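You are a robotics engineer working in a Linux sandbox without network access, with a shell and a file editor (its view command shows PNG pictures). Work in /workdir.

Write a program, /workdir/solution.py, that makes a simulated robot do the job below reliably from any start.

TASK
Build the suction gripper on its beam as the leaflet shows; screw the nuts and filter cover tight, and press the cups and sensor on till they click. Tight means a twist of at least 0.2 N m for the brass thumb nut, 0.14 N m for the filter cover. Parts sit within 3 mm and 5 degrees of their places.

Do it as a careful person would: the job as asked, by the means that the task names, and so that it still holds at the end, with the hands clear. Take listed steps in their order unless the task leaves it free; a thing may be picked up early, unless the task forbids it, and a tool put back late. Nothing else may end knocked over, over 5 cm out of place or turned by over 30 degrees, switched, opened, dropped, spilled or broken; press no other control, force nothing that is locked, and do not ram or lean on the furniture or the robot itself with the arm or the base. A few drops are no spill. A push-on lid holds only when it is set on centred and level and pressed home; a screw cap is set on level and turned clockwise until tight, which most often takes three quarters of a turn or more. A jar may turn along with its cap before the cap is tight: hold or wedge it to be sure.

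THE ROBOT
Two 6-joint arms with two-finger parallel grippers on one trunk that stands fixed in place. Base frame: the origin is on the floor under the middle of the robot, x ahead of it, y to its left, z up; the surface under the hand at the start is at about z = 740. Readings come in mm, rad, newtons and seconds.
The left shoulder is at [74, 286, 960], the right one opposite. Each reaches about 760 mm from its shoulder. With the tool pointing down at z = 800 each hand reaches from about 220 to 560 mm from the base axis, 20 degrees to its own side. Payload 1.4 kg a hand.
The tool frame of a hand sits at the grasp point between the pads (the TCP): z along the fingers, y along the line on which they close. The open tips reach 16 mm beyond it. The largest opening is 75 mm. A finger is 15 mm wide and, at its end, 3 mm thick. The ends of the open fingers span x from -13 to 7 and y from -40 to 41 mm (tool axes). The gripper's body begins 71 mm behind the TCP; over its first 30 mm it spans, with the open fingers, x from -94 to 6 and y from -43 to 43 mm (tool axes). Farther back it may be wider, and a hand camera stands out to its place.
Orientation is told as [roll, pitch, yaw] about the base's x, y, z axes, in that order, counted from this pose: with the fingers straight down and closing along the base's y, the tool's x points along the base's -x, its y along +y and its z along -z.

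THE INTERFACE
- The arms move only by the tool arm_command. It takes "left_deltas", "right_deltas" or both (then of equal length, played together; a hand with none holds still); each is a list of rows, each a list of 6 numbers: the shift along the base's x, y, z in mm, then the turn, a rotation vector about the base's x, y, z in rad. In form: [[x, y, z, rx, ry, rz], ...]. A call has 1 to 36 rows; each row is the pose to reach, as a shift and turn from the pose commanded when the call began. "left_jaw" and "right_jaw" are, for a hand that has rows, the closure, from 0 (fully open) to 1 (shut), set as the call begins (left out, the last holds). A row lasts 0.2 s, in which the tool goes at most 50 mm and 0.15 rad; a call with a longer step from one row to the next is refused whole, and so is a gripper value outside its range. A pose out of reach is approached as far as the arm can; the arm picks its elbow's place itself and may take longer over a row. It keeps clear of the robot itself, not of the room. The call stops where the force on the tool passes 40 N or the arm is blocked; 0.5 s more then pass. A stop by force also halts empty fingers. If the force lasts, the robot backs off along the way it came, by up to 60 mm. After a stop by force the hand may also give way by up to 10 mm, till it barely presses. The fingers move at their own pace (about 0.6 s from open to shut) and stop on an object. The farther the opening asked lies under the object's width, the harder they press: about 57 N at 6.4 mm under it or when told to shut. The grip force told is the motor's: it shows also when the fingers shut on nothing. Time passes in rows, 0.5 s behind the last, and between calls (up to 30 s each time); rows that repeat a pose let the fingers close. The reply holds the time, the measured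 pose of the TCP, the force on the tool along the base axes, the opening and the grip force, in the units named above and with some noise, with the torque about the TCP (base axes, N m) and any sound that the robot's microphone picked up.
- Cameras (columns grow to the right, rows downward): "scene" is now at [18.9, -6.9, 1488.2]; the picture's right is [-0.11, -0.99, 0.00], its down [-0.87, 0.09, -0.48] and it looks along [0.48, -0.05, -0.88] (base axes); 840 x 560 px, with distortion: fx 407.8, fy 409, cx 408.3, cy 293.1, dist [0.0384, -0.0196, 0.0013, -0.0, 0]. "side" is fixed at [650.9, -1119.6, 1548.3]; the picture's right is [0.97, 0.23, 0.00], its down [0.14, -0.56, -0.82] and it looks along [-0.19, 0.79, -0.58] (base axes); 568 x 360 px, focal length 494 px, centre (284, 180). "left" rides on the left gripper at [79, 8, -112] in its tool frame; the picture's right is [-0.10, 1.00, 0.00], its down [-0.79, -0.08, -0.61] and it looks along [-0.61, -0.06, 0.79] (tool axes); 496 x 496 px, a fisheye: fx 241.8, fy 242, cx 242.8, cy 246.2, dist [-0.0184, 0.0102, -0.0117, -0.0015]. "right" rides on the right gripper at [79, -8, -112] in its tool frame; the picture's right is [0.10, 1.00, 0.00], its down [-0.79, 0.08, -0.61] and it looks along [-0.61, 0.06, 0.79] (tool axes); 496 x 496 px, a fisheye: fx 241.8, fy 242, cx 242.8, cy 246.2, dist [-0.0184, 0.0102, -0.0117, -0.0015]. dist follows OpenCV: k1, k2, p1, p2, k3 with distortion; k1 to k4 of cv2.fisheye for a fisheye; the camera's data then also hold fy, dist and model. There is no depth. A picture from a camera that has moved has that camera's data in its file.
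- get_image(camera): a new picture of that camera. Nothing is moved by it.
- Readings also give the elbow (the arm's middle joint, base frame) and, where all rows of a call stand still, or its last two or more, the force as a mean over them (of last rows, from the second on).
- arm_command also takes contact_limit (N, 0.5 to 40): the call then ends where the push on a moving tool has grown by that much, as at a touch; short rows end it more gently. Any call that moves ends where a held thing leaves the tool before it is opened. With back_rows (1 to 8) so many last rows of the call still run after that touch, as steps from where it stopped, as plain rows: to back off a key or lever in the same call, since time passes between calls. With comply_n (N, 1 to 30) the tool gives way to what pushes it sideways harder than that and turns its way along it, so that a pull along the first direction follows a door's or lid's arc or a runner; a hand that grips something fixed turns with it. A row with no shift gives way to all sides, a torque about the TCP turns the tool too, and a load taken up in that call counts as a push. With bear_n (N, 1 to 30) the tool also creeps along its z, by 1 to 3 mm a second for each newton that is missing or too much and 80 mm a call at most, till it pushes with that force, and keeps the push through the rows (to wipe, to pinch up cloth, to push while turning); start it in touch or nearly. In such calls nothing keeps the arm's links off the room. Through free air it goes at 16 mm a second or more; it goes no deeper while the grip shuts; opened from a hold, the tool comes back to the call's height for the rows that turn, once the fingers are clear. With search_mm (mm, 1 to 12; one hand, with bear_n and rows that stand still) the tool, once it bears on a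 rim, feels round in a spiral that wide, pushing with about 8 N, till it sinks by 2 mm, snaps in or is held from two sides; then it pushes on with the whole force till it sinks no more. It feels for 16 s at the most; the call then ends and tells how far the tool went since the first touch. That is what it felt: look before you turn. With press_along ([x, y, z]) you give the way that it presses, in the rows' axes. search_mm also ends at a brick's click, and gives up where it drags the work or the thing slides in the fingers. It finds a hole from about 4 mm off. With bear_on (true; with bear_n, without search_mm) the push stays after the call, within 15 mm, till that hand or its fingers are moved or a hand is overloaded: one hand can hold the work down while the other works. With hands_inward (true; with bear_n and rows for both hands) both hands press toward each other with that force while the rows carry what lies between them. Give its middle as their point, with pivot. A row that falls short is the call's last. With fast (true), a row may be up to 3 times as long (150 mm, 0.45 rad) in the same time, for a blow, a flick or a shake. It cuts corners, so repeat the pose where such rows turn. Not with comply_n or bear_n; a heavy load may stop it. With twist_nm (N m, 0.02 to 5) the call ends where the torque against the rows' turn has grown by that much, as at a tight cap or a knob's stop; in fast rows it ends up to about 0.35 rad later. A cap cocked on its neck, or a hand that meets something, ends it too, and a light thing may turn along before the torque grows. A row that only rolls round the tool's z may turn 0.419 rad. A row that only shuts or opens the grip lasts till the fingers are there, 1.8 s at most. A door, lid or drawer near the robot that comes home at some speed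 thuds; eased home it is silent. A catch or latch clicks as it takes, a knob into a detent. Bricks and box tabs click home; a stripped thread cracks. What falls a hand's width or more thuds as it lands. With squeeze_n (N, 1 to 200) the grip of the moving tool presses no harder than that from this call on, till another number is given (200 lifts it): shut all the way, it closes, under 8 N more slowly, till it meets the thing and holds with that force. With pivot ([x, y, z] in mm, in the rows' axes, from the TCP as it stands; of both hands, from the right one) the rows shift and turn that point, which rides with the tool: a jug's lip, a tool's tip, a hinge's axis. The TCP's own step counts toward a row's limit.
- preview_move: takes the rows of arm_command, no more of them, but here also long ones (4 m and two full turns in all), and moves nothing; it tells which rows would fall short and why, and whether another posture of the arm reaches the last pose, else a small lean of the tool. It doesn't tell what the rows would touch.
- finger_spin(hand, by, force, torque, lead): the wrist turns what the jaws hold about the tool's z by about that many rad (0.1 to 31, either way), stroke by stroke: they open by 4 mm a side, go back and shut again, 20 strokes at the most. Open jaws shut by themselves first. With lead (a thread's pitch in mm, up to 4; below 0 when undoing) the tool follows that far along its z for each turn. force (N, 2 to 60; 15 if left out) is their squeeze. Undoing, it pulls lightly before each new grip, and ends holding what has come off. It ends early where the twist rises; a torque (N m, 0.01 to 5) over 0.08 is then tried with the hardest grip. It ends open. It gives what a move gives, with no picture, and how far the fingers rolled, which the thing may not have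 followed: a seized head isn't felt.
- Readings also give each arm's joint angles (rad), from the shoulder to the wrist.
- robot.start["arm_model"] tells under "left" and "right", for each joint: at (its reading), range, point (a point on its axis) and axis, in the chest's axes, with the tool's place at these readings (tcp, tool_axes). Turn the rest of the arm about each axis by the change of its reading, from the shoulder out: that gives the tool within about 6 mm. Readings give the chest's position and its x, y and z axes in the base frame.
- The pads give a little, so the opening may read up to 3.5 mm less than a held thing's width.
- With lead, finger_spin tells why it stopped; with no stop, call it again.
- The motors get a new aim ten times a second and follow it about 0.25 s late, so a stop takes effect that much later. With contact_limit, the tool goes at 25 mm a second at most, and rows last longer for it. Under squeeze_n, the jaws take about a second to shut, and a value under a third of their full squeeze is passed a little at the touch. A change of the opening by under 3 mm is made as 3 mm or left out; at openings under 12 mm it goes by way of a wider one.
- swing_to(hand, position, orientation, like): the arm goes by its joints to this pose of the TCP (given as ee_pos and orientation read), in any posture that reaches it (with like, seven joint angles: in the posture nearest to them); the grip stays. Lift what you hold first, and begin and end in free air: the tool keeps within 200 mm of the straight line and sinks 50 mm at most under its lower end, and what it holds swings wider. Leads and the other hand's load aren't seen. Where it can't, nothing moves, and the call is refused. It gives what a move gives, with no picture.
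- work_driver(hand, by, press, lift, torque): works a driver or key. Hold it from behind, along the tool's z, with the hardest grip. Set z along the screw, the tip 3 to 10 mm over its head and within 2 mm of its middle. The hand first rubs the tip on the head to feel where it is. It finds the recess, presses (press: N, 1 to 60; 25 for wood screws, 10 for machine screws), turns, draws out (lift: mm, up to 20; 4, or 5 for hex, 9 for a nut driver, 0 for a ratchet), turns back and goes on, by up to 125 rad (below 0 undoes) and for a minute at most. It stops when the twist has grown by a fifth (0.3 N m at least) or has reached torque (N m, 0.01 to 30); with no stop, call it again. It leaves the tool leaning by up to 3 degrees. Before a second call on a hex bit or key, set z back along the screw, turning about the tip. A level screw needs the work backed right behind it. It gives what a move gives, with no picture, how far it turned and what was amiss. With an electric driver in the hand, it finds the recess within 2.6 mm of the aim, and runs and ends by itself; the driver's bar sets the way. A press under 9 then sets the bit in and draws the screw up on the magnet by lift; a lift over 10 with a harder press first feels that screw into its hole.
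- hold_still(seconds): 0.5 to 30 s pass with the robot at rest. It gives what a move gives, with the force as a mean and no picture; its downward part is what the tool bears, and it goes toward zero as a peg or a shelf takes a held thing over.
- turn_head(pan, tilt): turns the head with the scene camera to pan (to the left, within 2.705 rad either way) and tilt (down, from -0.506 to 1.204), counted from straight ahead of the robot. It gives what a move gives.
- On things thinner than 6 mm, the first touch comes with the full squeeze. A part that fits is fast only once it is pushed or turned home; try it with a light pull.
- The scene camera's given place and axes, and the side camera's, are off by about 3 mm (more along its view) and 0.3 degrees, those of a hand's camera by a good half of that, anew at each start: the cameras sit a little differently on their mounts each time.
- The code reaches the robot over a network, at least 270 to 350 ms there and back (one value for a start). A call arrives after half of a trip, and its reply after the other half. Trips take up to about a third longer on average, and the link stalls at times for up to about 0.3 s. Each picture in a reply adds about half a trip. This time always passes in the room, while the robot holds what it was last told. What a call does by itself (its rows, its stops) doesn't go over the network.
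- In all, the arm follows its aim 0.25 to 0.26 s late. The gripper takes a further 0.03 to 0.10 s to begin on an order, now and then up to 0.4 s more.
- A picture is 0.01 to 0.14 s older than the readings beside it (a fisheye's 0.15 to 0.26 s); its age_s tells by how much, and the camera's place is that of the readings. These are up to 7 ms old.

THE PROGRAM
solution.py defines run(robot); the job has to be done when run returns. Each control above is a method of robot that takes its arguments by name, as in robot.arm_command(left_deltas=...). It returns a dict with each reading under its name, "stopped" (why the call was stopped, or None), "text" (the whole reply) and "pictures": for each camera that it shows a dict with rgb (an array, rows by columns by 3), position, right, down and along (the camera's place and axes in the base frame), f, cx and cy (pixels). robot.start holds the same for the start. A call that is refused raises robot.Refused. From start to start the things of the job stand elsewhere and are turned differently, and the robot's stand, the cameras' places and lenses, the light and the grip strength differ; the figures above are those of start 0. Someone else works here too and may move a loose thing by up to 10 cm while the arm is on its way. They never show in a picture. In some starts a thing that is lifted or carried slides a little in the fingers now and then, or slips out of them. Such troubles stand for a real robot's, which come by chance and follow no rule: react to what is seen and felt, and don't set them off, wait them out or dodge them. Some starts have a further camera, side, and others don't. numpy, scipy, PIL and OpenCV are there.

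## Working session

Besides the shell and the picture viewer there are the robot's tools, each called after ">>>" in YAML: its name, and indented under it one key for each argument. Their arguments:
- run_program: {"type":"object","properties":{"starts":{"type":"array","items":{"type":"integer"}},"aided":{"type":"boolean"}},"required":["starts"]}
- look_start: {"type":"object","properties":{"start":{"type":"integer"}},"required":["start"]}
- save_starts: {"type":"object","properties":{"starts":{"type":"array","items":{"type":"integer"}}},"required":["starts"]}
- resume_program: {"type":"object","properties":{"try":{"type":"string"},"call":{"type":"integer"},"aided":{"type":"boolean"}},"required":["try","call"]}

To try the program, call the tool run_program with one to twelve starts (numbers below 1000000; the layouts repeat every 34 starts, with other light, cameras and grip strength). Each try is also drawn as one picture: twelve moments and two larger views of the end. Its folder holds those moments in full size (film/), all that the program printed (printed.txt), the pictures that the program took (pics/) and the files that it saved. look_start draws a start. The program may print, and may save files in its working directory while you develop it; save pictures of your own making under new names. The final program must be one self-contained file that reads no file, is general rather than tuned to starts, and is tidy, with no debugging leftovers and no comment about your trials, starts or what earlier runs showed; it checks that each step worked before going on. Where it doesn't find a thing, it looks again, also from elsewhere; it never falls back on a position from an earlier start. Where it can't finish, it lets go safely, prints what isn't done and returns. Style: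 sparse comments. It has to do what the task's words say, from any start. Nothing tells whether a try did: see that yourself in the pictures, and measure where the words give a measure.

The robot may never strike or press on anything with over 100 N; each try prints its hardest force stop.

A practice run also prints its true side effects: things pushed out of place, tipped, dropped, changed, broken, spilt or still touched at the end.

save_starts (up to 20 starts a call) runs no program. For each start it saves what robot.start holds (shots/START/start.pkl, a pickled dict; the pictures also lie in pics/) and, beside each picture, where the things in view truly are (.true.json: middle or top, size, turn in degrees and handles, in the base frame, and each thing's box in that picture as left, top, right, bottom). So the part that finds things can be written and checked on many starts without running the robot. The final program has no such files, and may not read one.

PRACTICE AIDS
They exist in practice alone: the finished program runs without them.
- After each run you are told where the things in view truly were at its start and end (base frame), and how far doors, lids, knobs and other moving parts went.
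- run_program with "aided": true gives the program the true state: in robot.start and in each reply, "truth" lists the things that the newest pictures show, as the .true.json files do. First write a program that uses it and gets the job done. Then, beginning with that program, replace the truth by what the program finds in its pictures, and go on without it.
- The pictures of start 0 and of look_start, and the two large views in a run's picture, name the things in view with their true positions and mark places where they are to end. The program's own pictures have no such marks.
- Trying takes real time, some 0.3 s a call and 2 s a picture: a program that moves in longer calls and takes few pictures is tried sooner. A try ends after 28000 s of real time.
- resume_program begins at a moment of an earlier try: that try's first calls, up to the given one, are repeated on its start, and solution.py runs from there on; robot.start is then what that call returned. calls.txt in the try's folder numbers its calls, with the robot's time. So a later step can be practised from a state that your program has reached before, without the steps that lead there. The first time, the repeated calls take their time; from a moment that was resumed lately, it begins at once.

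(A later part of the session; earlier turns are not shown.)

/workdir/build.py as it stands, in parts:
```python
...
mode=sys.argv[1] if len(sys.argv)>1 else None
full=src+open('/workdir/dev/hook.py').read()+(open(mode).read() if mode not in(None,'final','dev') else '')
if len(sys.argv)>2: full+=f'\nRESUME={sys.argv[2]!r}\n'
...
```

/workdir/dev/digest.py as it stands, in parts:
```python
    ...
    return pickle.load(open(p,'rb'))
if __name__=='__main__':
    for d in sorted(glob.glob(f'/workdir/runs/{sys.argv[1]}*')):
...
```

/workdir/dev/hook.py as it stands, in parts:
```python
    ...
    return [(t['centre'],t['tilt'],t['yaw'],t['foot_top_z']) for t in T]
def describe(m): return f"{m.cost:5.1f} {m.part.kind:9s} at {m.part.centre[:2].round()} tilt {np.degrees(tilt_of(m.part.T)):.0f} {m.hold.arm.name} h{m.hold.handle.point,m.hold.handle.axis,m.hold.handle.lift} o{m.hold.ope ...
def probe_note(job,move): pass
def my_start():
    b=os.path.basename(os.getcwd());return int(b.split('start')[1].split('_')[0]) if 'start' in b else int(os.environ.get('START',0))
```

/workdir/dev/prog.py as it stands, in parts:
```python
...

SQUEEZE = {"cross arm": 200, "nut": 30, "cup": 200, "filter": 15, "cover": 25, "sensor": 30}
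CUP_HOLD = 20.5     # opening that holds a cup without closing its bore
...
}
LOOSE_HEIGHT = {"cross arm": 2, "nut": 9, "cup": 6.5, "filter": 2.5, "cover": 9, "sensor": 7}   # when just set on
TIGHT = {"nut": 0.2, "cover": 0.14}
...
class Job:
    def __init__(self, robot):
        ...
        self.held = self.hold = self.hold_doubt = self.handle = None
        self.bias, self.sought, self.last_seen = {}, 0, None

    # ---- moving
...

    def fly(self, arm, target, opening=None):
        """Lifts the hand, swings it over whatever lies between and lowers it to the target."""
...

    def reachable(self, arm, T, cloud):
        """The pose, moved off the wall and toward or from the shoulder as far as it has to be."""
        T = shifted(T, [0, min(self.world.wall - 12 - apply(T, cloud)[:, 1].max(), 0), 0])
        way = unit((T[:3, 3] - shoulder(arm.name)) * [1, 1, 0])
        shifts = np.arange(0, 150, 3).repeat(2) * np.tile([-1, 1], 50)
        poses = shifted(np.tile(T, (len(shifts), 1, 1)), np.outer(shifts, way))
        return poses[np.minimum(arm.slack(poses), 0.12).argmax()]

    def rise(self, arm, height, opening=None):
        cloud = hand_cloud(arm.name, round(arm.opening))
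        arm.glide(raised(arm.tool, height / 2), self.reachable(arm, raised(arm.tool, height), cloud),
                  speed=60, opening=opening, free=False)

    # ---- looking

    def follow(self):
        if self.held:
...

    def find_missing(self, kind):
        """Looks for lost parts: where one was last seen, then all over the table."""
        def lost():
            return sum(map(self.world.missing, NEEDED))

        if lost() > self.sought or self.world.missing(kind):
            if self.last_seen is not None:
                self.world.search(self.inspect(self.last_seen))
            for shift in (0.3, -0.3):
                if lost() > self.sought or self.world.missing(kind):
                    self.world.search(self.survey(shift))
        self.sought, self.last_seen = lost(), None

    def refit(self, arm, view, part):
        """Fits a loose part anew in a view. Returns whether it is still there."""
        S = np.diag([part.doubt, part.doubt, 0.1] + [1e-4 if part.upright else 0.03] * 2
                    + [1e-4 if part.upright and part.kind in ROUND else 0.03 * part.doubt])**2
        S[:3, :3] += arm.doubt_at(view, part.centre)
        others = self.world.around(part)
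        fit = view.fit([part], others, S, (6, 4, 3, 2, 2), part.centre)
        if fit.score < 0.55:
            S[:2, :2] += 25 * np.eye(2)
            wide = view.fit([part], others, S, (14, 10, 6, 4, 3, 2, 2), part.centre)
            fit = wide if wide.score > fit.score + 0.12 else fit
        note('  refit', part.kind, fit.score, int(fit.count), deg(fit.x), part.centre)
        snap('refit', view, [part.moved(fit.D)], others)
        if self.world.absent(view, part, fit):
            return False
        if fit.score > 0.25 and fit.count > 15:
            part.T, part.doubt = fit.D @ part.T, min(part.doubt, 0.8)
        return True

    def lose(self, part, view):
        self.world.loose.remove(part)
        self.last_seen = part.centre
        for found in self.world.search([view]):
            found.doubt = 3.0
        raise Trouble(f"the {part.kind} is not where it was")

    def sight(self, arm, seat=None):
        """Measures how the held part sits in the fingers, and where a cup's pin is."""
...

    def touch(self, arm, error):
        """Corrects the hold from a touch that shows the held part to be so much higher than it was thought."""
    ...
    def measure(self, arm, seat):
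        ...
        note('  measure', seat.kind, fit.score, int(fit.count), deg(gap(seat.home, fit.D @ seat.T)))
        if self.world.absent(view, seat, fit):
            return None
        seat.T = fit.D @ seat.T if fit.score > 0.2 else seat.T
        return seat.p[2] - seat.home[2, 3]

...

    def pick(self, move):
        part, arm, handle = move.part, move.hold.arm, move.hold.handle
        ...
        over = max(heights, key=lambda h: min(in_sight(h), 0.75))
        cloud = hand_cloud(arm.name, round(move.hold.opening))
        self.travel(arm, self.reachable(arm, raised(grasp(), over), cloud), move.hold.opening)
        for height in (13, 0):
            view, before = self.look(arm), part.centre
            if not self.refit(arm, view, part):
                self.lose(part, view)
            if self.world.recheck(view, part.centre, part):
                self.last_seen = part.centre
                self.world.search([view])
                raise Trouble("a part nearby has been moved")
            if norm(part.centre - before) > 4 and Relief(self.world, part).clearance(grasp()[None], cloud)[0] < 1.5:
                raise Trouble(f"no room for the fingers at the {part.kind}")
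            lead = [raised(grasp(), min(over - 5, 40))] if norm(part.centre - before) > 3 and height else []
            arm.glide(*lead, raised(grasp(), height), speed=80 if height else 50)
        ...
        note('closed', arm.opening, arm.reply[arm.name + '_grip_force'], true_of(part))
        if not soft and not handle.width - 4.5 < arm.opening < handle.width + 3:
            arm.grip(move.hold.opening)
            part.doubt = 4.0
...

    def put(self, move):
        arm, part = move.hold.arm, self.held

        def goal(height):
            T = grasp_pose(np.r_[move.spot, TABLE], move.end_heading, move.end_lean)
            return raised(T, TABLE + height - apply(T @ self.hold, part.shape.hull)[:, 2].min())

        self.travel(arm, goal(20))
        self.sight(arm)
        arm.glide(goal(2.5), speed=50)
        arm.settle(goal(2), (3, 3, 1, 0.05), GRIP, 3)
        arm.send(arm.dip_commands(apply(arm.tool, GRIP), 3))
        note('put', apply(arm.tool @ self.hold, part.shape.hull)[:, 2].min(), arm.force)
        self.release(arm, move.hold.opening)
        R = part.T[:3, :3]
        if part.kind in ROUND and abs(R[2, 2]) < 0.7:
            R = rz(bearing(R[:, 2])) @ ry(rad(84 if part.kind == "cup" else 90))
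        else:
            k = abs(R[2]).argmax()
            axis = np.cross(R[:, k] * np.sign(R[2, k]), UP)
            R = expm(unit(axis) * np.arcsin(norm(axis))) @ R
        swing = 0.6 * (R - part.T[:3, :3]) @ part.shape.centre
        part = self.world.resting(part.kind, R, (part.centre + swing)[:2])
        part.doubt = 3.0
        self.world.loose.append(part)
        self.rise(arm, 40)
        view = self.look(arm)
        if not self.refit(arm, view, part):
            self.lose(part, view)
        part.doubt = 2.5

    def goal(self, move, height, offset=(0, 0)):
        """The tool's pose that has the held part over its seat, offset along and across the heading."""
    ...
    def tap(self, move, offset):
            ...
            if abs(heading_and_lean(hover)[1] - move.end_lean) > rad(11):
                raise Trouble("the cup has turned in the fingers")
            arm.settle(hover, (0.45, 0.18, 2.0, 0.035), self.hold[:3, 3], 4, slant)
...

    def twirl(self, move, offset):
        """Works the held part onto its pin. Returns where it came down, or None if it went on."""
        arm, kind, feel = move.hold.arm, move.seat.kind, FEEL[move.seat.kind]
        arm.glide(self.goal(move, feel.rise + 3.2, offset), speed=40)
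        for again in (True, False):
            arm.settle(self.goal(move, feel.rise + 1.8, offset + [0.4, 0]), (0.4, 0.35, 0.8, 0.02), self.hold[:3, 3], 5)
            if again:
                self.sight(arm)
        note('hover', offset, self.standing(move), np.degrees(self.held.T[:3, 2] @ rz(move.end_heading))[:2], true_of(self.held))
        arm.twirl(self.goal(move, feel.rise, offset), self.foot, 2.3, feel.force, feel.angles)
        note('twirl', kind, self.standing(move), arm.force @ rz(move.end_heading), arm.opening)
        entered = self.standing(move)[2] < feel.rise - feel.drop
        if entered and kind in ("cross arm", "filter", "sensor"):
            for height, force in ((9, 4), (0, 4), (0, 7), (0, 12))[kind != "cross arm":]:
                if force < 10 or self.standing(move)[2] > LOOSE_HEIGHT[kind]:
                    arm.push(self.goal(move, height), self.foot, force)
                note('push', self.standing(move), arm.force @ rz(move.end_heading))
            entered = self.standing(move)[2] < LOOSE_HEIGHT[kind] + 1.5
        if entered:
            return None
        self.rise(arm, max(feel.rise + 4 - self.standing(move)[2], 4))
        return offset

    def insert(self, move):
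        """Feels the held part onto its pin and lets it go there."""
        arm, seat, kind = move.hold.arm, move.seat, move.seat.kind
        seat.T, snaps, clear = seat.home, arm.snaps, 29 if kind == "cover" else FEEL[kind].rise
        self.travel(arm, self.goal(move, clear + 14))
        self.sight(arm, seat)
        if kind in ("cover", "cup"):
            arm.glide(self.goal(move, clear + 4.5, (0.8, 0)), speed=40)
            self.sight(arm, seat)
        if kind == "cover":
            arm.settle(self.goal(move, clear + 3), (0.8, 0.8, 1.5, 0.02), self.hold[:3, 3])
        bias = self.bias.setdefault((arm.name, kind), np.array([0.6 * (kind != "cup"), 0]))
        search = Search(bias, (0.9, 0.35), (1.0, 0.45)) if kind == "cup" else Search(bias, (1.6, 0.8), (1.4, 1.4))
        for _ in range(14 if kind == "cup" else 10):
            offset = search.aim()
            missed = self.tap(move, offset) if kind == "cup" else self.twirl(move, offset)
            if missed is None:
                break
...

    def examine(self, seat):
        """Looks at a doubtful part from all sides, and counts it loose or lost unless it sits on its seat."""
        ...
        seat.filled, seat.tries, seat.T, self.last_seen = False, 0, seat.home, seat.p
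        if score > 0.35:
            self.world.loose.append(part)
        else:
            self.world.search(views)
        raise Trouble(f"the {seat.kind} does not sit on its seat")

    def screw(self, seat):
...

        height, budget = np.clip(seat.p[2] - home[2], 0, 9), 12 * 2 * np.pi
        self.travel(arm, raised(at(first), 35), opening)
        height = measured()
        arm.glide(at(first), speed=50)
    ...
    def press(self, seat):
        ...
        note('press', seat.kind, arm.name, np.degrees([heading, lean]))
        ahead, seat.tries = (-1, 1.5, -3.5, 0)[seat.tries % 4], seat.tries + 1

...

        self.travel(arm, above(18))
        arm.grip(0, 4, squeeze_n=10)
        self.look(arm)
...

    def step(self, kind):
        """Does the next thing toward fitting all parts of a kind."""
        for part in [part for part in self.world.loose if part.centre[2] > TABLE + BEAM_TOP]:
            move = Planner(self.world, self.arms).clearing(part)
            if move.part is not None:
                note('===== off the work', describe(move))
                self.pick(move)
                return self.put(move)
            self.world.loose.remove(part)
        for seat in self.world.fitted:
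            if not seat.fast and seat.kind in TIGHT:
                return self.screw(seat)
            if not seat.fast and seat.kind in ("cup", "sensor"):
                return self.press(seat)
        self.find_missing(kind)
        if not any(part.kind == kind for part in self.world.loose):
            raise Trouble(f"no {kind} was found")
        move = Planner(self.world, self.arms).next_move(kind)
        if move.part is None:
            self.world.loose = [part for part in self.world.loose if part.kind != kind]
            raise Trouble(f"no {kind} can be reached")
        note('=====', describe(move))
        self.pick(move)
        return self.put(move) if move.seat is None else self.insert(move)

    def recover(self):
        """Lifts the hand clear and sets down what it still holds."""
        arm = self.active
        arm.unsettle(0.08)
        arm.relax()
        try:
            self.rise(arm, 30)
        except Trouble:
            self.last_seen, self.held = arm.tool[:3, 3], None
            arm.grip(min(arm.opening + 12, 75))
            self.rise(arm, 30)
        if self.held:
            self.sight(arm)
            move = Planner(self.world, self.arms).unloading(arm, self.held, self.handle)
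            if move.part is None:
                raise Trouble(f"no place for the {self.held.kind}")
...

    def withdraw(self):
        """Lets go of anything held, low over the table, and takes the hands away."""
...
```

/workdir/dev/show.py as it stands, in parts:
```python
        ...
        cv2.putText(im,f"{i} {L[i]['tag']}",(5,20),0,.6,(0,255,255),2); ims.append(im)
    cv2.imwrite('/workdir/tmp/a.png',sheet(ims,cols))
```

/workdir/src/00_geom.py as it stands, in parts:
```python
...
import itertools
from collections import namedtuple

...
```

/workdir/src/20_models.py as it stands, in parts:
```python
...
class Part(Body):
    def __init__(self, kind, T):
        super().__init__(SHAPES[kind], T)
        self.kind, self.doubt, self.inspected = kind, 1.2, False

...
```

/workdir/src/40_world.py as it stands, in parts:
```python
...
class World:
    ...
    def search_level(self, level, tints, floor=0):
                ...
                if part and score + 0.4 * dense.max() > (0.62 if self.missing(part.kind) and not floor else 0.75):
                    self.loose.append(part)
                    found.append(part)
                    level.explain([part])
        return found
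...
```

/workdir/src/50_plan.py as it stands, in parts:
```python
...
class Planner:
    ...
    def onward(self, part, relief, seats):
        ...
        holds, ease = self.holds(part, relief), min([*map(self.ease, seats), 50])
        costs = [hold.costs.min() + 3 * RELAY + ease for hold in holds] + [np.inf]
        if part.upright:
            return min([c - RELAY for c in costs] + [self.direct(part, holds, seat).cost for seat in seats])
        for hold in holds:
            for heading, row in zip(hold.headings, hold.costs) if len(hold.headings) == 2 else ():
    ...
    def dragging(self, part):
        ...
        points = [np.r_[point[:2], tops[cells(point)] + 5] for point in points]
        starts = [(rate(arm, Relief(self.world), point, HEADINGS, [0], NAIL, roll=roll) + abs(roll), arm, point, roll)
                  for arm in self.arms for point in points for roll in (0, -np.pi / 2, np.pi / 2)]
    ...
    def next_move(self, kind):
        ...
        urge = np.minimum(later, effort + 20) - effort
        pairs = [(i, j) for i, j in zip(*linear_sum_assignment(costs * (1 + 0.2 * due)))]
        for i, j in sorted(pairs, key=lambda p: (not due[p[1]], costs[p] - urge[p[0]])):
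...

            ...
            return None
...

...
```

```bash
cd /workdir/tmp; cat > e5.py <<'EOF'
from e1 import *
between(P,'    def rescue(','    def stance(','''    def rescue(self, move):
        """A move for a part that this cross arm and what goes on it would shut in, or that is out of reach."""
        if isinstance(move, Drag) or move.seat is None or move.part.kind != "cross arm":
            return None
        bars, bare = self.world.bars + [move.seat], Relief(self.world, self.world.loose)
        for part in sorted(self.world.loose, key=lambda part: part.p[0]):
            if part is not move.part and part.centre[0] > self.world.beam.p[0] - 150:
                later = self.effort(part, Relief(self.world, [part], self.ghosts(part.kind, bars)))
                if later > 4 and (later > self.effort(part, Relief(self.world, [part])) + 1.5 or self.effort(part, bare) > 7):
                    clearing = self.clearing(part)
                    if clearing.cost < 40:
                        return clearing
        return None

''')
sub(P,'linear_sum_assignment(costs * (1 + 0.2 * due))','linear_sum_assignment(costs * (1 + 0.2 * due) - np.outer(urge, due))')
sub(P,'''        starts = [(rate(arm, Relief(self.world), point,''','''        starts = [(rate(arm, self.relief, point,''')

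sub(J,'"cover": 25, "sensor": 30}','"cover": 25, "sensor": 45}')
sub(J,'"cover": 9, "sensor": 7}','"cover": 9, "sensor": 4.5}')
sub(J,'''        self.bias, self.sought, self.last_seen = {}, 0, None
''','''        self.bias, self.sought, self.last_seen, self.attempt = {}, 0, None, None
''')
sub(J,'''    def fly(self, arm, target, opening=None):''','''    def approach(self, arm, point, heading, lean):
        """Notes what is being tried, so that another way is preferred if it fails."""
        self.attempt = arm, (point, heading, lean)

    def fly(self, arm, target, opening=None):''')
between(J,'    def reachable(','    # ---- looking','''    def reachable(self, arm, T, cloud):
        """The pose, moved off the wall and toward or from the shoulder as far as it has to be."""
        T = shifted(T, [0, min(self.world.wall - 12 - apply(T, cloud)[:, 1].max(), 0), 0])
        way = unit((T[:3, 3] - shoulder(arm.name)) * [1, 1, 0])
        shifts = np.arange(0, 150, 3).repeat(2) * np.tile([-1, 1], 50)
        poses = shifted(np.tile(T, (len(shifts), 1, 1)), np.outer(shifts, way))
        return poses[np.minimum(arm.slack(poses), 0.12).argmax()]

    def rise(self, arm, height, opening=None, ahead=0.0):
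        cloud, start = hand_cloud(arm.name, round(arm.opening)), arm.tool
        arm.glide(shifted(start, [ahead, 0, height / 2]), self.reachable(arm, shifted(start, [ahead, 0, height]), cloud),
                  speed=60, opening=opening, free=False)
        if height > 15 and arm.tool[2, 3] < start[2, 3] + 0.35 * height:
            raise Trouble(f"the {arm.name} hand is held down")

''')
between(J,'    def find_missing(','    def touch(','''    def find_missing(self, kind):
        """Looks for lost parts: where one was last seen, then all over the table."""
        def lost():
            return sum(map(self.world.missing, NEEDED))

        def lacking():
            return lost() > self.sought or not any(part.kind == kind for part in self.world.loose)

        if lacking() and self.last_seen is not None:
            for part in self.world.search(self.inspect(self.last_seen)):
                part.inspected = True
        for shift in (0.3, -0.3):
            if lacking():
                self.world.search(self.survey(shift))
        self.sought, self.last_seen = lost(), None

    def refit(self, arm, view, part):
        """Fits a loose part anew in a view, or gives it up as lost."""
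        S = np.diag([part.doubt, part.doubt, 0.1] + [1e-4 if part.upright else 0.03] * 2
                    + [1e-4 if part.upright and part.kind in ROUND else 0.03 * part.doubt])**2
        S[:3, :3] += arm.doubt_at(view, part.centre)
        others = self.world.around(part)
        fit = view.fit([part], others, S, (6, 4, 3, 2, 2), part.centre)
        S[:2, :2] += 25 * np.eye(2)
        for shift in [0 * UP] + [9 * rz(angle)[:, 0] for angle in HEADINGS[::8]]:
            if fit.score < (0.3 if shift.any() else 0.55):
                wide = view.fit([part], others, S, (14, 10, 6, 4, 3, 2, 2), part.centre, np.r_[shift, 0, 0, 0])
                fit = wide if wide.score > fit.score + 0.12 else fit
        note('  refit', part.kind, fit.score, int(fit.count), deg(fit.x), part.centre)
        snap('refit', view, [part.moved(fit.D)], others)
        if self.world.absent(view, part, fit) or (fit.score < 0.2 and fit.count > 40 and not part.inspected):
            self.lose(part)
        if fit.score > 0.25 and fit.count > 15:
            part.T, part.doubt = fit.D @ part.T, min(part.doubt, 0.8)
        if self.turn_over(view, part, fit):
            raise Moved(f"the {part.kind} lies the other way up")

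    def turn_over(self, view, part, fit):
        """Takes a part to lie end for end if that suits the view far better. Returns whether it does."""
        if fit.score > 0.5 or part.kind in ("cross arm", "filter"):
            return False
        other = part.flipped
        spread = [2, 2, 1.5] + [0.02 if part.upright else 0.1] * 3
        flip = view.fit([other], self.world.around(part), spread, (6, 4, 3, 2, 2), other.centre)
        note('  flipped?', flip.score, int(flip.count))
        if flip.score < max(fit.score + 0.2, 0.5) or flip.count < 40:
            return False
        part.T = flip.D @ other.T
        return True

    def lose(self, part):
        self.world.loose.remove(part)
        self.last_seen = part.centre
        raise Moved(f"the {part.kind} is not where it was")

    def sight(self, arm, seat=None):
        """Measures how the held part sits in the fingers, and where a cup's pin is. Returns the view."""
        view, part = self.look(arm), self.held
        others, R, across = self.world.around(part), np.kron(np.eye(2), arm.tool[:3, :3]), arm.tool[:3, 1]
        slips = np.array([np.r_[0.7 * UP, 0, 0, 0], np.r_[0.3 * across, 0, 0, 0], np.r_[0, 0, 0, 0.012 * across]])
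        S = R @ self.hold_doubt @ R.T + slips.T @ slips + np.diag([0.08] * 3 + [0.003] * 3)**2
        # A cup's size in the picture tells its range poorly, and shows it too far when seen from the side.
        ray = np.r_[unit(part.centre - view.eye), 0, 0, 0] * (part.kind == "cup")
        blur, too_far = 3.0**2 * np.outer(ray, ray), ray * np.interp(-ray[2], [0.36, 0.54, 0.7], [3.3, 2.2, 0.3])
        fit = view.fit([part], others, S + blur, (5, 3, 3, 2), part.centre)
        note('  held', part.kind, fit.score, int(fit.count), deg(fit.x), arm.opening, 'range', ray @ (fit.x - too_far), ray[2])
        if fit.score < (0.72 if part.kind == "cup" else 0.55):
            wide = S + np.diag([1.5] * 3 + [0.02] * 3)**2 + (slips.T * [20, 1, 200]) @ slips
            starts = [np.r_[0, 0, dz, turn * across] for dz in (0, -4, 4) for turn in (0, -0.15, 0.15)]
            slid = max((view.fit([part], others, wide + blur, (10, 7, 5, 3, 3, 2), part.centre, x) for x in starts),
                       key=lambda f: f.score)
            note('  slid?', slid.score, int(slid.count), deg(slid.x))
            if slid.score > max(fit.score + 0.12, 0.45):
                fit, S = slid, wide
        snap('held', view, [part.moved(fit.D)], others)
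        if self.world.absent(view, part, fit):
            self.held, self.last_seen = None, part.centre if arm.slip is None else arm.slip
            raise Moved(f"the {part.kind} is not in the fingers")
        if fit.score > 0.25:
            W = np.linalg.inv(S + blur)
            part.T = twist(S @ W @ (fit.x - too_far), part.centre) @ part.T
            S = S - S @ (W - W @ np.linalg.solve(fit.info + W, W)) @ S
        flipped = self.turn_over(view, part, fit)
        self.hold, self.hold_doubt, arm.slip = inv(arm.tool) @ part.T, R.T @ S @ R, None
        if flipped:
            raise Moved(f"the {part.kind} is held the other way up")
        if seat is not None and seat.kind == "cup":
            pin, ray = Body(PIN, pose(None, seat.home[:3, 3])), unit(seat.home[:3, 3] - view.eye)
            pin_fit = max((view.fit([pin], [part], [1.0] * 3 + [1e-4] * 3, (4, 3, 3), start=np.r_[side * across, 0, 0, 0])
                           for side in (0, -1.5, 1.5)), key=lambda f: f.score)
            note('  pin', pin_fit.score, int(pin_fit.count), pin_fit.x[:3] @ rz(yaw_of(arm.tool)))
            if pin_fit.score > 0.55 and pin_fit.count > 8:
                seat.T = shifted(seat.home, pin_fit.x[:3] - ray * (ray @ pin_fit.x[:3]))
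        return view

''')
sub(J,'''        if self.world.absent(view, seat, fit):
            return None
        seat.T = fit.D @ seat.T if fit.score > 0.2 else seat.T
''','''        if self.world.absent(view, seat, fit) or (fit.score < 0.25 and fit.count > 40):
            return None
        seat.T = fit.D @ seat.T if fit.score > 0.25 else seat.T
''')
sub(J,'''        cloud = hand_cloud(arm.name, round(move.hold.opening))
        self.travel(arm, self.reachable(arm, raised(grasp(), over), cloud), move.hold.opening)
        for height in (13, 0):
            view, before = self.look(arm), part.centre
            if not self.refit(arm, view, part):
                self.lose(part, view)
            if self.world.recheck(view, part.centre, part):
                self.last_seen = part.centre
                self.world.search([view])
                raise Trouble("a part nearby has been moved")
            if norm(part.centre - before) > 4 and Relief(self.world, part).clearance(grasp()[None], cloud)[0] < 1.5:
                raise Trouble(f"no room for the fingers at the {part.kind}")
''','''        cloud = hand_cloud(arm.name, round(move.hold.opening))
        self.approach(arm, move.hold.point, move.heading, move.lean)
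        self.travel(arm, self.reachable(arm, raised(grasp(), over), cloud), move.hold.opening)
        for height in (13, 0):
            before = part.centre
            self.review(arm, part)
            if norm(part.centre - before) > 4 and Relief(self.world, [part]).clearance(grasp()[None], cloud)[0] < 1.5:
                raise Moved(f"no room for the fingers at the {part.kind}")
''')
sub(J,'''    def pick(self, move):''','''    def review(self, arm, part):
        """Looks at a part that the hand is about to touch, and at its neighbours."""
        view = self.look(arm)
        self.refit(arm, view, part)
        for gone in self.world.recheck(view, part.centre, part):
            self.last_seen = gone.centre
            raise Moved("a part nearby has been moved")

    def drag(self, plan):
        """Slides a part over the table under the shut fingertips."""
        part, arm, local = plan.part, plan.arm, plan.point - plan.part.centre

        def above(height):
            return grasp_pose(part.centre + local + UP * height, plan.heading, plan.lean, NAIL, plan.roll)

        self.approach(arm, plan.point, plan.heading, plan.lean)
        arm.failures.append(self.attempt[1])
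        self.travel(arm, self.reachable(arm, above(45), hand_cloud(arm.name, 40)), 40)
        for height in (18, 0):
            self.review(arm, part)
            arm.glide(above(height), speed=50, opening=None if height else 0)
        arm.settle(above(0), (1.5, 1.5, 2, 0.05), NAIL, 3)
        note('over', deg(gap(above(0), arm.tool)), true_of(part))
        arm.drag(apply(arm.tool, NAIL), plan.shift, 5)
        note('dragged', deg(gap(above(0), arm.tool)), arm.force)
        part.T = shifted(part.T, plan.shift)
        self.world.loose.remove(part)
        self.last_seen = part.centre
        self.rise(arm, 40)

    def pick(self, move):''')
sub(J,'''        if not soft and not handle.width - 4.5 < arm.opening < handle.width + 3:
''','''        if arm.reply[arm.name + "_grip_force"] > 25 if soft else not handle.width - 4.5 < arm.opening < handle.width + 3:
''')
between(J,'    def put(self','    def goal(self, move, height','''    def put(self, move):
        arm, part = move.hold.arm, self.held

        def goal(height):
            T = grasp_pose(np.r_[move.spot, TABLE], move.end_heading, move.end_lean)
            lowest = min(apply(T @ self.hold, part.shape.hull)[:, 2].min(), apply(T, hand_cloud(arm.name, 30))[:, 2].min() - 1)
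            return raised(T, TABLE + height - lowest)

        self.approach(arm, move.spot, move.end_heading, move.end_lean)
        self.travel(arm, goal(20))
        self.sight(arm)
        arm.glide(goal(2.5), speed=50)
        arm.settle(goal(2), (3, 3, 1, 0.05), GRIP, 3)
        arm.send(arm.dip_commands(apply(arm.tool, GRIP), 3))
        note('put', apply(arm.tool @ self.hold, part.shape.hull)[:, 2].min(), arm.force)
        self.release(arm, move.hold.opening)
        R = part.T[:3, :3]
        if part.kind in ROUND and abs(R[2, 2]) < 0.7:
            R = rz(bearing(R[:, 2])) @ ry(rad(84 if part.kind == "cup" else 90))
        else:
            k = abs(R[2]).argmax()
            axis = np.cross(R[:, k] * np.sign(R[2, k]), UP)
            R = expm(unit(axis) * np.arcsin(norm(axis))) @ R
        swing = 0.6 * (R - part.T[:3, :3]) @ part.shape.centre
        part = self.world.resting(part.kind, R, (part.centre + swing)[:2])
        part.doubt = 3.0
        self.world.loose.append(part)
        self.rise(arm, 40)
        self.refit(arm, self.look(arm), part)
        part.doubt = 2.5

''')
between(J,'    def twirl(self, move','    def examine(','''    def twirl(self, move, offset):
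        """Works the held part onto its pin. Returns where it came down, or None if it went on."""
        arm, kind, feel = move.hold.arm, move.seat.kind, FEEL[move.seat.kind]

        def sunk(height):
            self.sight(arm)
            stand, tilt = self.standing(move), tilt_of(self.held.T)
            note('twirl', kind, stand, np.degrees(tilt), arm.force @ rz(move.end_heading), arm.opening, true_of(self.held))
            return stand[2] < height and norm(stand[:2]) < 3.2 and tilt < 0.12

        if abs(heading_and_lean(self.goal(move, 0))[1] - move.end_lean) > rad(14):
            raise Moved(f"the {kind} has turned in the fingers")
        arm.glide(self.goal(move, feel.rise + 3.2, offset), speed=40)
        for again in (True, False):
            arm.settle(self.goal(move, feel.rise + 1.8, offset), (0.4, 0.35, 0.8, 0.02), self.hold[:3, 3], 5)
            if again:
                self.sight(arm)
        note('hover', offset, self.standing(move), np.degrees(self.held.T[:3, 2] @ rz(move.end_heading))[:2], true_of(self.held))
        arm.twirl(self.goal(move, feel.rise, offset), self.foot, 2.3, feel.force, feel.angles)
        note('read', self.standing(move))
        entered = sunk(feel.rise - feel.drop)
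        if entered and kind in ("cross arm", "filter", "sensor"):
            for height, force in ((9, 4), (0, 4), (0, 7), (0, 12))[kind != "cross arm":]:
                if force < 10 or self.standing(move)[2] > LOOSE_HEIGHT[kind]:
                    arm.push(self.goal(move, height), self.foot, force)
                note('push', self.standing(move), arm.force @ rz(move.end_heading))
            entered = sunk(LOOSE_HEIGHT[kind] + 1)
        if entered:
            return None
        self.rise(arm, max(feel.rise + 4 - self.standing(move)[2], 4))
        return offset - [0.4, 0]

    def insert(self, move):
        """Feels the held part onto its pin and lets it go there."""
        arm, seat, kind = move.hold.arm, move.seat, move.seat.kind
        seat.T, snaps, clear = seat.home, arm.snaps, 29 if kind == "cover" else FEEL[kind].rise
        self.approach(arm, seat.p, move.end_heading, move.end_lean)
        self.travel(arm, self.goal(move, clear + 14))
        self.check_base(self.sight(arm, seat), seat)
        if kind in ("cover", "cup"):
            arm.glide(self.goal(move, clear + 4.5, (0.8, 0)), speed=40)
            self.sight(arm, seat)
        if kind == "cover":
            arm.settle(self.goal(move, clear + 3), (0.8, 0.8, 1.5, 0.02), self.hold[:3, 3])
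        bias = self.bias.setdefault((arm.name, kind), np.array([1.3 * (kind != "cup"), 0]))
        search = Search(bias, (0.9, 0.35), (1.0, 0.45)) if kind == "cup" else Search(bias, (1.6, 0.8), (1.4, 1.4))
        for _ in range(14 if kind == "cup" else 10):
            offset = search.aim()
            missed = self.tap(move, offset) if kind == "cup" else self.twirl(move, offset)
            if missed is None:
                break
            search.miss(missed)
        else:
            raise Trouble(f"the {kind} does not find its pin")
        bias += 0.3 * (offset - bias)
        clicked = kind == "sensor" and (arm.snaps > snaps or arm.snap_down(self.foot))
        self.release(arm, self.handle.width + 12)
        seat.T, seat.filled = raised(seat.home, {"nut": 6, "cover": 6, "cup": 1.5, "sensor": 1.5 * (not clicked)}.get(kind, 0)), True
        self.rise(arm, 32)
        height = self.measure(arm, seat)
        if height is None or height > LOOSE_HEIGHT[kind] or tilt_of(seat.T) > (0.06 if kind == "cross arm" else 0.2):
            self.examine(seat)
        if clicked or kind in ("cross arm", "filter"):
            seat.T, seat.fast = seat.home, True

    def check_base(self, view, seat):
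        """Makes sure that what a nut or the cover is to hold down is still there."""
        for base in self.world.fitted if seat.kind in TIGHT else ():
            if norm(base.p[:2] - seat.p[:2]) < 5:
                fit = view.fit([base], self.world.around(base) + [self.held], [1, 1, 1, 0.01, 0.01, 0.03], (4, 3, 2))
                note('  base', base.kind, fit.score, int(fit.count), deg(fit.x))
                if fit.score < 0.2 and fit.count > 40:
                    base.fast = False
                    self.examine(base)
                    base.T, base.fast = base.home, True
                    raise Moved(f"the {base.kind} was in doubt")

''')
sub(J,'''        if score > 0.35:
            self.world.loose.append(part)
        else:
            self.world.search(views)
''','''        if score > 0.35:
            self.world.loose.append(part)
        for found in [part] if score > 0.35 else self.world.search(views):
            found.inspected = True
''')
sub(J,'''        height, budget = np.clip(seat.p[2] - home[2], 0, 9), 12 * 2 * np.pi
''','''        height, budget = np.clip(seat.p[2] - home[2], 0, 9), 12 * 2 * np.pi
        self.approach(arm, home, middle, lean)
''')
sub(J,'(-1, 1.5, -3.5, 0)[seat.tries % 4]','(1, -1, 3, 0)[seat.tries % 4]')
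sub(J,'''        self.travel(arm, above(18))
''','''        self.approach(arm, seat.p, heading, lean)
        self.travel(arm, above(18))
''')
between(J,'    def step(self','    def withdraw(','''    def step(self, kind):
        """Does the next thing toward fitting all parts of a kind."""
        for part in [part for part in self.world.loose if part.centre[2] > TABLE + BEAM_TOP]:
            move = Planner(self.world, self.arms).clearing(part)
            if move.part is not None:
                return self.carry_out(move)
        for seat in self.world.fitted:
            if not seat.fast and seat.kind in TIGHT:
                return self.screw(seat)
            if not seat.fast and seat.kind in ("cup", "sensor"):
                return self.press(seat)
        self.find_missing(kind)
        parts = [part for part in self.world.loose if part.kind == kind]
        if not parts:
            raise Trouble(f"no {kind} was found")
        move = Planner(self.world, self.arms).next_move(kind)
        if move.part is None:
            self.lose(parts[0])
        return self.carry_out(move)

    def carry_out(self, move):
        note('=====', describe(move))
        if isinstance(move, Drag):
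            return self.drag(move)
        self.pick(move)
        return self.put(move) if move.seat is None else self.insert(move)

    def recover(self):
        """Lifts the hand clear and sets down what it still holds."""
        arm = self.active
        arm.unsettle(0.08)
        arm.relax()
        height, ahead = np.clip(900 - arm.tool[2, 3], 2, 30), 20 * (arm.tool[0, 3] < PLATFORM[0] + 60)
        try:
            self.rise(arm, height, ahead=ahead)
        except Trouble:
            self.last_seen, self.held = arm.tool[:3, 3], None
            arm.grip(min(arm.opening + 12, 75))
            self.rise(arm, height, ahead=ahead)
        if self.held:
            self.sight(arm)
            move = Planner(self.world, self.arms).unloading(arm, self.held, self.handle)
            if move.part is None:
                raise Trouble(f"no place for the {self.held.kind}")
            note('===== unload', describe(move))
            self.put(move)

    def build(self):
        self.begin()
        steps, setbacks, shaken = Counter(), Counter(), False
        while shaken or not all(seat.fast for seat in self.world.seats):
            kind = next((seat.kind for seat in self.world.seats if not seat.fast), "sensor")
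            steps[kind], self.attempt = steps[kind] + 1, None
            checkpoint(self, shaken)
            if steps[kind] > 50 + 12 * NEEDED[kind] or setbacks[kind] > 12 + 2 * NEEDED[kind]:
                raise Trouble(f"the {kind} takes too many tries")
            try:
                if shaken:
                    self.recover()
                else:
                    self.step(kind)
                shaken = False
            except (Trouble, self.robot.Refused) as trouble:
                note('TROUBLE', repr(trouble))
                setbacks[kind], shaken = setbacks[kind] + 1, True
                if self.attempt and not isinstance(trouble, Moved):
                    self.attempt[0].failures.append(self.attempt[1])

''')
sub(J,'raise Trouble("the cup has turned in the fingers")','raise Moved("the cup has turned in the fingers")')
sub(G,'from collections import namedtuple','from collections import Counter, namedtuple')
H='/workdir/dev/hook.py'
sub(H,'def describe(m): return f"','def describe(m):\n    if isinstance(m,Drag): return f"{m.cost:5.1f} {m.part.kind:9s} at {m.part.centre[:2].round()} tilt {np.degrees(tilt_of(m.part.T)):.0f} {m.arm.name} DRAG {(m.point-m.part.centre).round()} {np.degrees([m.heading,m.lean,m.roll]).round()} by {m.shift[:2].round()}"\n    return f"')
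sub(H,'def probe_note(job,move): pass\n','''def upgrade_job(j):
    j.__dict__.setdefault('attempt',None)
    for a in j.arms: a.__dict__.setdefault('failures',[])
    for p in j.world.loose+j.world.seats: p.__dict__.setdefault('inspected',False)
''')
sub(H,'    return j\ndef checkpoint','    upgrade_job(j)\n    return j\ndef checkpoint')
EOF
python3 e5.py; cd ..; python3 build.py; cd tmp; cat > p3.py <<'EOF'
from ck import *
for ck,kind in (('038_start8/ck/77.pkl','cross arm'),('038_start2/ck/30.pkl','cross arm'),('038_start2/ck/646.pkl','nut'),('038_start10/ck/374.pkl','nut')):
    j=load(ck);t=time.time();m=Planner(j.world,j.arms).next_move(kind);print(ck,m.part and describe(m),round(time.time()-t,1))
    if 'start10' in ck: print(describe(Planner(j.world,j.arms).dragging(m.part)))
EOF
python3 p3.py
```

```text
038_start8/ck/77.pkl  15.7 cross arm at [672. 139.] tilt 0 left h((0, -56.15, 35), None, 0) o27 pick(-15,50) -> [ 470.  -237.5] (-60,50) 1.0
038_start2/ck/30.pkl  25.6 cup       at [658. -38.] tilt 0 right DRAG [ 0.  0. 17.] [ 30.  35. -90.] by [ 21. -21.] 1.9
038_start2/ck/646.pkl  12.3 nut       at [759. 214.] tilt 0 left DRAG [ 0.  0. 12.] [  7.  50. -90.] by [-83.  34.] 1.1
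038_start10/ck/374.pkl   4.9 nut       at [463. 423.] tilt 0 left h((0, 0, 13), None, 0) o42 pick(90,45) -> SEAT [445. -67.] (-38,45) 0.3
  8.8 nut       at [463. 423.] tilt 0 left DRAG [ 0.  0. 12.] [60. 30. 90.] by [ 42. -42.]
```

```bash
cd /workdir/tmp; cat > p4.py <<'EOF'
from ck import *
import glob
def simulate(w,arms,show):
    n=0;t0=time.time()
    for kind in NEEDED:
        while any(not s.filled for s in w.seats if s.kind==kind):
            t=time.time();P=Planner(w,arms);m=P.next_move(kind);n+=1
            if m.part is None or n>60: print('STUCK',kind,[p.centre.round() for p in w.loose if p.kind==kind]);return
            extra='';line=describe(m)
            if isinstance(m,Drag):
                m.part.T=shifted(m.part.T,m.shift);m.arm.failures.append((m.point,m.heading,m.lean))
            elif m.seat:
                m.seat.filled=True;w.loose.remove(m.part)
                try:
                    if kind in('nut','cover'): a,l,h0,h1=Planner(w,arms).sweep(m.seat,HANDLES[kind][0].width+13);extra=f'sweep {a.name} {np.degrees([l,h0,h1]).round()}'
                    if kind in('cup','sensor'): a,h,l=Planner(w,arms).stance(m.seat.p+UP*22,m.seat);extra=f'press {a.name} {np.degrees([h,l]).round()}'
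                except Trouble as e: extra='TROUBLE '+str(e)
            else:
                D=grasp_pose(np.r_[m.spot,750],m.end_heading,m.end_lean)@inv(grasp_pose(m.hold.point,m.heading,m.lean));T=D@m.part.T
                R=T[:3,:3]
                if R[2,2]>.9: R=rz(yaw_of(T))
                else: ax=np.cross(R[:,2],UP);R=expm(-unit(ax)*np.arcsin(R[2,2]))@R
                new=w.resting(m.part.kind,R,apply(T,m.part.shape.centre)[:2]);w.loose[w.loose.index(m.part)]=new
            if m.cost>show or 'TROUBLE' in extra or isinstance(m,Drag): print(line,extra,f'{time.time()-t:.1f}s')
    print('moves',n,'time',round(time.time()-t0))
if __name__=='__main__':
  for run in sys.argv[2:]:
    f=min(glob.glob(f'/workdir/runs/{run}/ck/*.pkl'),key=lambda f:int(f.split('/')[-1][:-4]))
    j=load(f[len('/workdir/runs/'):]);w=j.world;print('=====',run,w.beam.p[:2].round(),{k:w.missing(k) for k in NEEDED if w.missing(k)})
    simulate(w,j.arms,float(sys.argv[1]))
EOF
(python3 p4.py 7 038_start{2,8,13} > o1.txt 2>&1 &) ; python3 p4.py 7 038_start{1,10,4} > o2.txt 2>&1; sleep 15; cat o1.txt o2.txt
```

```text
===== 038_start2 [597. -28.] {}
 25.6 cup       at [658. -38.] tilt 0 right DRAG [ 0.  0. 17.] [ 30.  35. -90.] by [ 21. -21.]  2.1s
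 12.2 nut       at [759. 214.] tilt 0 left DRAG [ 0.  0. 12.] [  0.  50. -90.] by [-83.  34.]  2.3s
  9.8 sensor    at [511. -40.] tilt 90 right h((0, 0, 20), 1, 0) o50 pick(22,50) -> [377.5 -22.5] (120,-25)  6.1s
  7.9 cup       at [680. -60.] tilt 0 right h((0, 0, 13), None, 0) o39 pick(7,45) -> [ 502.5 -285. ] (0,45)  1.5s
 12.8 nut       at [640. 368.] tilt 83 left h((0, 0, 13), None, 0) o42 pick(20,30) -> [390. 285.] (0,25)  6.4s
  9.4 nut       at [384. 285.] tilt 90 left h((0, 0, 13), None, 0) o42 pick(0,-20) -> [417.5  85. ] (-30,55)  8.3s
  7.1 cup       at [ 391. -378.] tilt 77 right h((0, 0, 13), None, 0) o39 pick(-72,-15) -> [417.5  85. ] (45,55)  5.0s
moves 29 time 44
===== 038_start8 [591.  33.] {'cup': 2}
 12.5 cross arm at [672. 139.] tilt 0 left h((0, -56.15, 35), None, 0) o27 pick(-7,40) -> [422.5 160. ] (-15,40)  0.9s
Traceback (most recent call last):
  File "/workdir/tmp/p4.py", line 30, in <module>
    simulate(w,j.arms,float(sys.argv[1]))
    ~~~~~~~~^^^^^^^^^^^^^^^^^^^^^^^^^^^^^
  File "/workdir/tmp/p4.py", line 7, in simulate
    t=time.time();P=Planner(w,arms);m=P.next_move(kind);n+=1
                                      ~~~~~~~~~~~^^^^^^
  File "/workdir/dev/prog.py", line 1759, in next_move
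    costs = np.minimum([[move.cost for move in row] for row in direct], relayed + 1.5)
ValueError: operands could not be broadcast together with shapes (0,) (0,2) 
===== 038_start1 [594.  32.] {}
 12.5 cup       at [655.  23.] tilt 0 left h((0, 0, 13), None, 5.5) o39 pick(-22,40) -> [382.5  52.5] (-45,40)  1.5s
 12.5 cup       at [ 369. -161.] tilt 83 right h((0, 0, 13), None, 0) o39 pick(14,45) -> [ 400. -285.] (30,-25)  6.0s
 17.8 cup       at [ 724. -207.] tilt 180 right h((0, 0, 13), None, 0) o39 pick(7,50) -> [392.5  52.5] (45,50)  4.5s
STUCK cup [array([392.,  53., 751.])]
===== 038_start10 [445. -21.] {}
 14.8 cup       at [540. -27.] tilt 180 left h((0, 0, 13), None, 0) o39 pick(-52,25) -> [327.5 145. ] (-30,25)  9.5s
 10.8 cup       at [327. 145.] tilt 90 left h((0, 0, 13), None, 0) o39 pick(-4,20) -> [330.  247.5] (-15,20)  6.8s
  7.8 cup       at [329. 248.] tilt 90 left h((0, 0, 13), None, 0) o39 pick(-15,-20) -> [522.5 377.5] (0,55)  7.2s
  8.7 cup       at [ 219. -189.] tilt 77 right h((0, 0, 13), None, 5.5) o39 pick(4,-20) -> [285.  55.] (60,50)  3.1s
  9.3 sensor    at [ 286. -321.] tilt 90 right h((0, 0, 20), 1, 0) o50 pick(71,-30) -> [242.5  20. ] (90,50)  5.3s
moves 26 time 46
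===== 038_start4 [546. -18.] {}
  9.6 filter    at [ 538. -275.] tilt 90 right h((0, 0, 16), None, 0) o32 pick(-94,-20) -> [432.5  65. ] (45,55)  6.5s
 10.9 sensor    at [ 324. -326.] tilt 90 right h((0, 0, 20), 1, 0) o50 pick(22,20) -> [387.5  37.5] (45,20)  2.6s
  8.9 sensor    at [391.  41.] tilt 90 right h((0, 0, 20), 1, 0) o50 pick(45,55) -> [365.   -7.5] (120,-25)  9.0s
moves 24 time 29
```

```bash
cd /workdir/tmp; cat > e6.py <<'EOF'
from e1 import *
sub(P,'''        costs = [hold.costs.min() + 3 * RELAY + ease for hold in holds] + [np.inf]
        if part.upright:
            return min([c - RELAY for c in costs] + [self.direct(part, holds, seat).cost for seat in seats])
''','''        relays = 2 + 2 * round(tilt_of(part.T) / (np.pi / 2))
        costs = [hold.costs.min() + relays * RELAY + ease for hold in holds] + [np.inf]
        if part.upright:
            return min(costs + [self.direct(part, holds, seat).cost for seat in seats])
''')
sub(P,'return cheapest([*map(self.dragging, parts), *map(self.clearing, neighbours)])','return cheapest(map(self.clearing, [*parts, *neighbours]))')
sub(M,'self.kind, self.doubt, self.inspected = kind, 1.2, False','self.kind, self.doubt, self.score, self.inspected = kind, 1.2, 1.0, False')
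sub(W,'''                    self.loose.append(part)
                    found.append(part)
''','''                    part.score = score
                    self.loose.append(part)
                    found.append(part)
''')
sub(J,'''        if lacking() and self.last_seen is not None:
            for part in self.world.search(self.inspect(self.last_seen)):
                part.inspected = True
        for shift in (0.3, -0.3):
            if lacking():
                self.world.search(self.survey(shift))
        self.sought, self.last_seen = lost(), None
''','''        if lacking() and self.last_seen is not None:
            self.look_closer(self.inspect(self.last_seen))
        for shift in (0.3, -0.3):
            if lacking():
                self.world.search(self.survey(shift))
        for part in [part for part in self.world.loose if not part.inspected and (part.score < 0.35 or not part.upright)]:
            views, part.inspected = self.inspect(part.centre), True
            self.world.loose.remove(part)
            if not any(norm(found.centre - part.centre) < 30 for found in self.look_closer(views)):
                self.world.loose += [part] * bool(self.world.missing(part.kind))
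        self.sought, self.last_seen = lost(), None

    def look_closer(self, views):
        found = self.world.search(views)
        for part in found:
            part.inspected = True
        return found
''')
sub(J,'''        if score > 0.35:
            self.world.loose.append(part)
        for found in [part] if score > 0.35 else self.world.search(views):
            found.inspected = True
''','''        if score > 0.35:
            part.inspected = True
            self.world.loose.append(part)
        else:
            self.look_closer(views)
''')
sub(J,'''        self.refit(arm, self.look(arm), part)
        part.doubt = 2.5
''','''        self.refit(arm, self.look(arm), part)
        part.doubt, part.inspected = 2.5, not part.upright
''')
H='/workdir/dev/hook.py'
sub(H,"p.__dict__.setdefault('inspected',False)","p.__dict__.setdefault('inspected',False);p.__dict__.setdefault('score',1.0)")
EOF
python3 e6.py; cd ..; python3 build.py; cd tmp; cat > w2.py <<'EOF'
from ck import *
import glob,json
for run in sys.argv[2:]:
    f=min(glob.glob(f'/workdir/runs/{run}/ck/*.pkl'),key=lambda f:int(f.split('/')[-1][:-4]));n=int(f.split('/')[-1][:-4])
    j=load(f[len('/workdir/runs/'):]);w=j.world;w.loose=[];V=[]
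    for g in sorted(glob.glob(f'/workdir/runs/{run}/v/*survey.pkl')):
        if int(g.split('/')[-1][:4])<=n:
            v=pickle.load(open(g,'rb'))[0];v.image=v.image.astype(np.float32)
            if v.score: V.append(v)
    if sys.argv[1]=='q': prog.note=lambda *a:None
    t=time.time();w.search(V)
    s=int(run.split('start')[1])%34;T={}
    for g in glob.glob(f'/workdir/shots/{s}/pics/*.true.json'):
        for x in json.load(open(g))['things']: T[(x['name'],tuple(x['centre']))]=x
    print(run,len(V),{k:w.missing(k) for k in NEEDED if w.missing(k)},len(w.loose),round(time.time()-t),'s',[(p.kind,p.centre[:2].round().tolist(),round(np.degrees(tilt_of(p.T))),round(p.score,2)) for p in w.loose if p.score<.4 or not p.upright])
    for x in T.values():
        p=min(w.loose,key=lambda p:norm(p.centre[:2]-x['centre'][:2]))
        if norm(p.centre-x['centre'])>20 or abs(np.degrees(tilt_of(p.T))-x['tilt'])>15: print('    WRONG',x['name'],x['centre'],x['tilt'],p.kind,p.centre.round(),round(np.degrees(tilt_of(p.T))))
EOF
(python3 w2.py q 038_start{0,1,2,4,7,8} > o1.txt 2>&1 &) ; python3 w2.py q 038_start{10,11,12,13,20,27} > o2.txt 2>&1; sleep 8; cat o1.txt o2.txt
```

```text
038_start10 14 {} 19 8 s [('sensor', [286.0, -321.0], 90, np.float64(0.81)), ('cup', [540.0, -27.0], 180, np.float64(0.49)), ('cup', [219.0, -189.0], 77, 0.38)]
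    WRONG red suction cup [215.0, -192.0, 751.0] 0 cup [ 219. -189.  750.] 77
    WRONG red suction cup [535.0, -28.0, 751.0] 0 cup [540. -27. 752.] 180
038_start11 14 {} 19 10 s [('sensor', [566.0, -368.0], 90, np.float64(0.77)), ('cover', [490.0, -234.0], 90, 0.54)]
038_start12 14 {} 19 13 s [('sensor', [291.0, -242.0], 90, np.float64(0.72)), ('cup', [224.0, 73.0], 0, np.float64(0.37))]
038_start13 14 {} 19 10 s [('sensor', [531.0, -176.0], 90, np.float64(0.68))]
038_start20 14 {} 19 9 s [('sensor', [437.0, -357.0], 90, np.float64(0.77)), ('nut', [579.0, 403.0], 47, 0.45)]
038_start27 14 {} 19 9 s [('sensor', [588.0, -119.0], 90, np.float64(0.55)), ('cup', [455.0, -349.0], 180, np.float64(0.44)), ('cup', [482.0, -444.0], 180, np.float64(0.46)), ('cup', [294.0, -269.0], 85, 0.7)]
    WRONG red suction cup [453.0, -350.0, 751.0] 0 cup [ 455. -349.  752.] 180
```

```bash
cd /workdir/tmp; sleep 5; cat o1.txt; cat > w3.py <<'EOF'
from ck import *
import glob
from show import sheet
ims=[]
for run,xy in (('038_start27',(453,-350)),('038_start10',(535,-28)),('038_start10',(215,-192))):
    f=min(glob.glob(f'/workdir/runs/{run}/ck/*.pkl'),key=lambda f:int(f.split('/')[-1][:-4]));n=int(f.split('/')[-1][:-4])
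    j=load(f[len('/workdir/runs/'):]);w=j.world;w.loose=[];V=[]
    for g in sorted(glob.glob(f'/workdir/runs/{run}/v/*survey.pkl')):
        if int(g.split('/')[-1][:4])<=n:
            v=pickle.load(open(g,'rb'))[0];v.image=v.image.astype(np.float32)
            if v.score: V.append(v)
    B=w.best_views(V,np.r_[xy,752],3)
    for R in (np.eye(3),rx(np.pi)):
      p=w.resting('cup',R,np.array(xy,float)+[2,0]);locate(B,p,w.bodies(),[5,5,.01,1e-4,1e-4,1e-4],(6,4,3,2))
      for v in B:
        f=v.fit([p],w.bodies(),[2,2,1,1e-4,1e-4,1e-4],(4,3,2));im=overlay(v,[p.moved(f.D)],w.bodies(),6);u=v.lens.size-1-v.project(p.centre)
        im=cv2.getRectSubPix(im,(300,300),tuple(float(x) for x in 6*u));cv2.putText(im,f'{f.score:.2f} {f.count:.0f} d{norm(v.eye-p.centre):.0f}',(5,18),0,.6,(0,255,255),2);ims.append(im)
cv2.imwrite('/workdir/tmp/a.png',sheet(ims,6))
EOF
python3 w3.py
```

```text
038_start0 14 {'cup': 2} 17 14 s [('sensor', [304.0, -416.0], 90, np.float64(0.62)), ('cup', [661.0, -260.0], 84, 0.44)]
    WRONG red suction cup [660.0, -262.0, 751.0] 0 cup [ 661. -260.  750.] 84
    WRONG red suction cup [293.0, -297.0, 751.0] 0 cover [ 359. -370.  758.] 0
    WRONG red suction cup [246.0, -141.0, 751.0] 0 cross arm [ 405. -112.  763.] 0
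038_start1 14 {} 19 8 s [('sensor', [472.0, -273.0], 90, np.float64(0.74)), ('cup', [361.0, 114.0], 0, np.float64(0.38)), ('cup', [369.0, -161.0], 83, 0.76), ('cup', [724.0, -207.0], 180, np.float64(0.49))]
    WRONG red suction cup [722.0, -211.0, 751.0] 0 cup [ 724. -207.  752.] 180
038_start2 14 {} 19 12 s [('sensor', [511.0, -40.0], 90, np.float64(0.8)), ('nut', [640.0, 368.0], 83, 0.59), ('cup', [391.0, -378.0], 77, np.float64(0.32)), ('cup', [517.0, 146.0], 0, np.float64(0.37))]
038_start4 14 {'filter': 1} 18 13 s [('sensor', [323.0, -325.0], 90, np.float64(0.45))]
    WRONG white filter element [536.0, -279.0, 748.0] 90 cup [ 466. -228.  752.] 0
038_start7 14 {} 19 13 s [('sensor', [442.0, -76.0], 90, np.float64(0.67)), ('nut', [343.0, 350.0], 138, np.float64(0.52)), ('cup', [451.0, -11.0], 0, np.float64(0.39)), ('cup', [616.0, -16.0], 84, 0.36), ('cup', [368.0, -289.0], 0, np.float64(0.4)), ('cup', [453.0, 86.0], 0, np.float64(0.33)), ('cup', [296.0, -101.0], 0, np.float64(0.32))]
    WRONG red suction cup [622.0, -18.0, 751.0] 0 cup [616. -16. 751.] 84
    WRONG brass thumb nut [350.0, 353.0, 747.0] 0 nut [343. 350. 756.] 138
038_start8 14 {'cup': 2} 17 11 s [('cross arm', [656.0, 437.0], 0, np.float64(0.4)), ('sensor', [700.0, -206.0], 90, np.float64(0.63)), ('cup', [539.0, 166.0], 0, np.float64(0.33))]
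    WRONG red suction cup [429.0, 84.0, 751.0] 0 nut [478.  45. 747.] 0
    WRONG red suction cup [391.0, 154.0, 751.0] 0 cross arm [474. 218. 763.] 0
```

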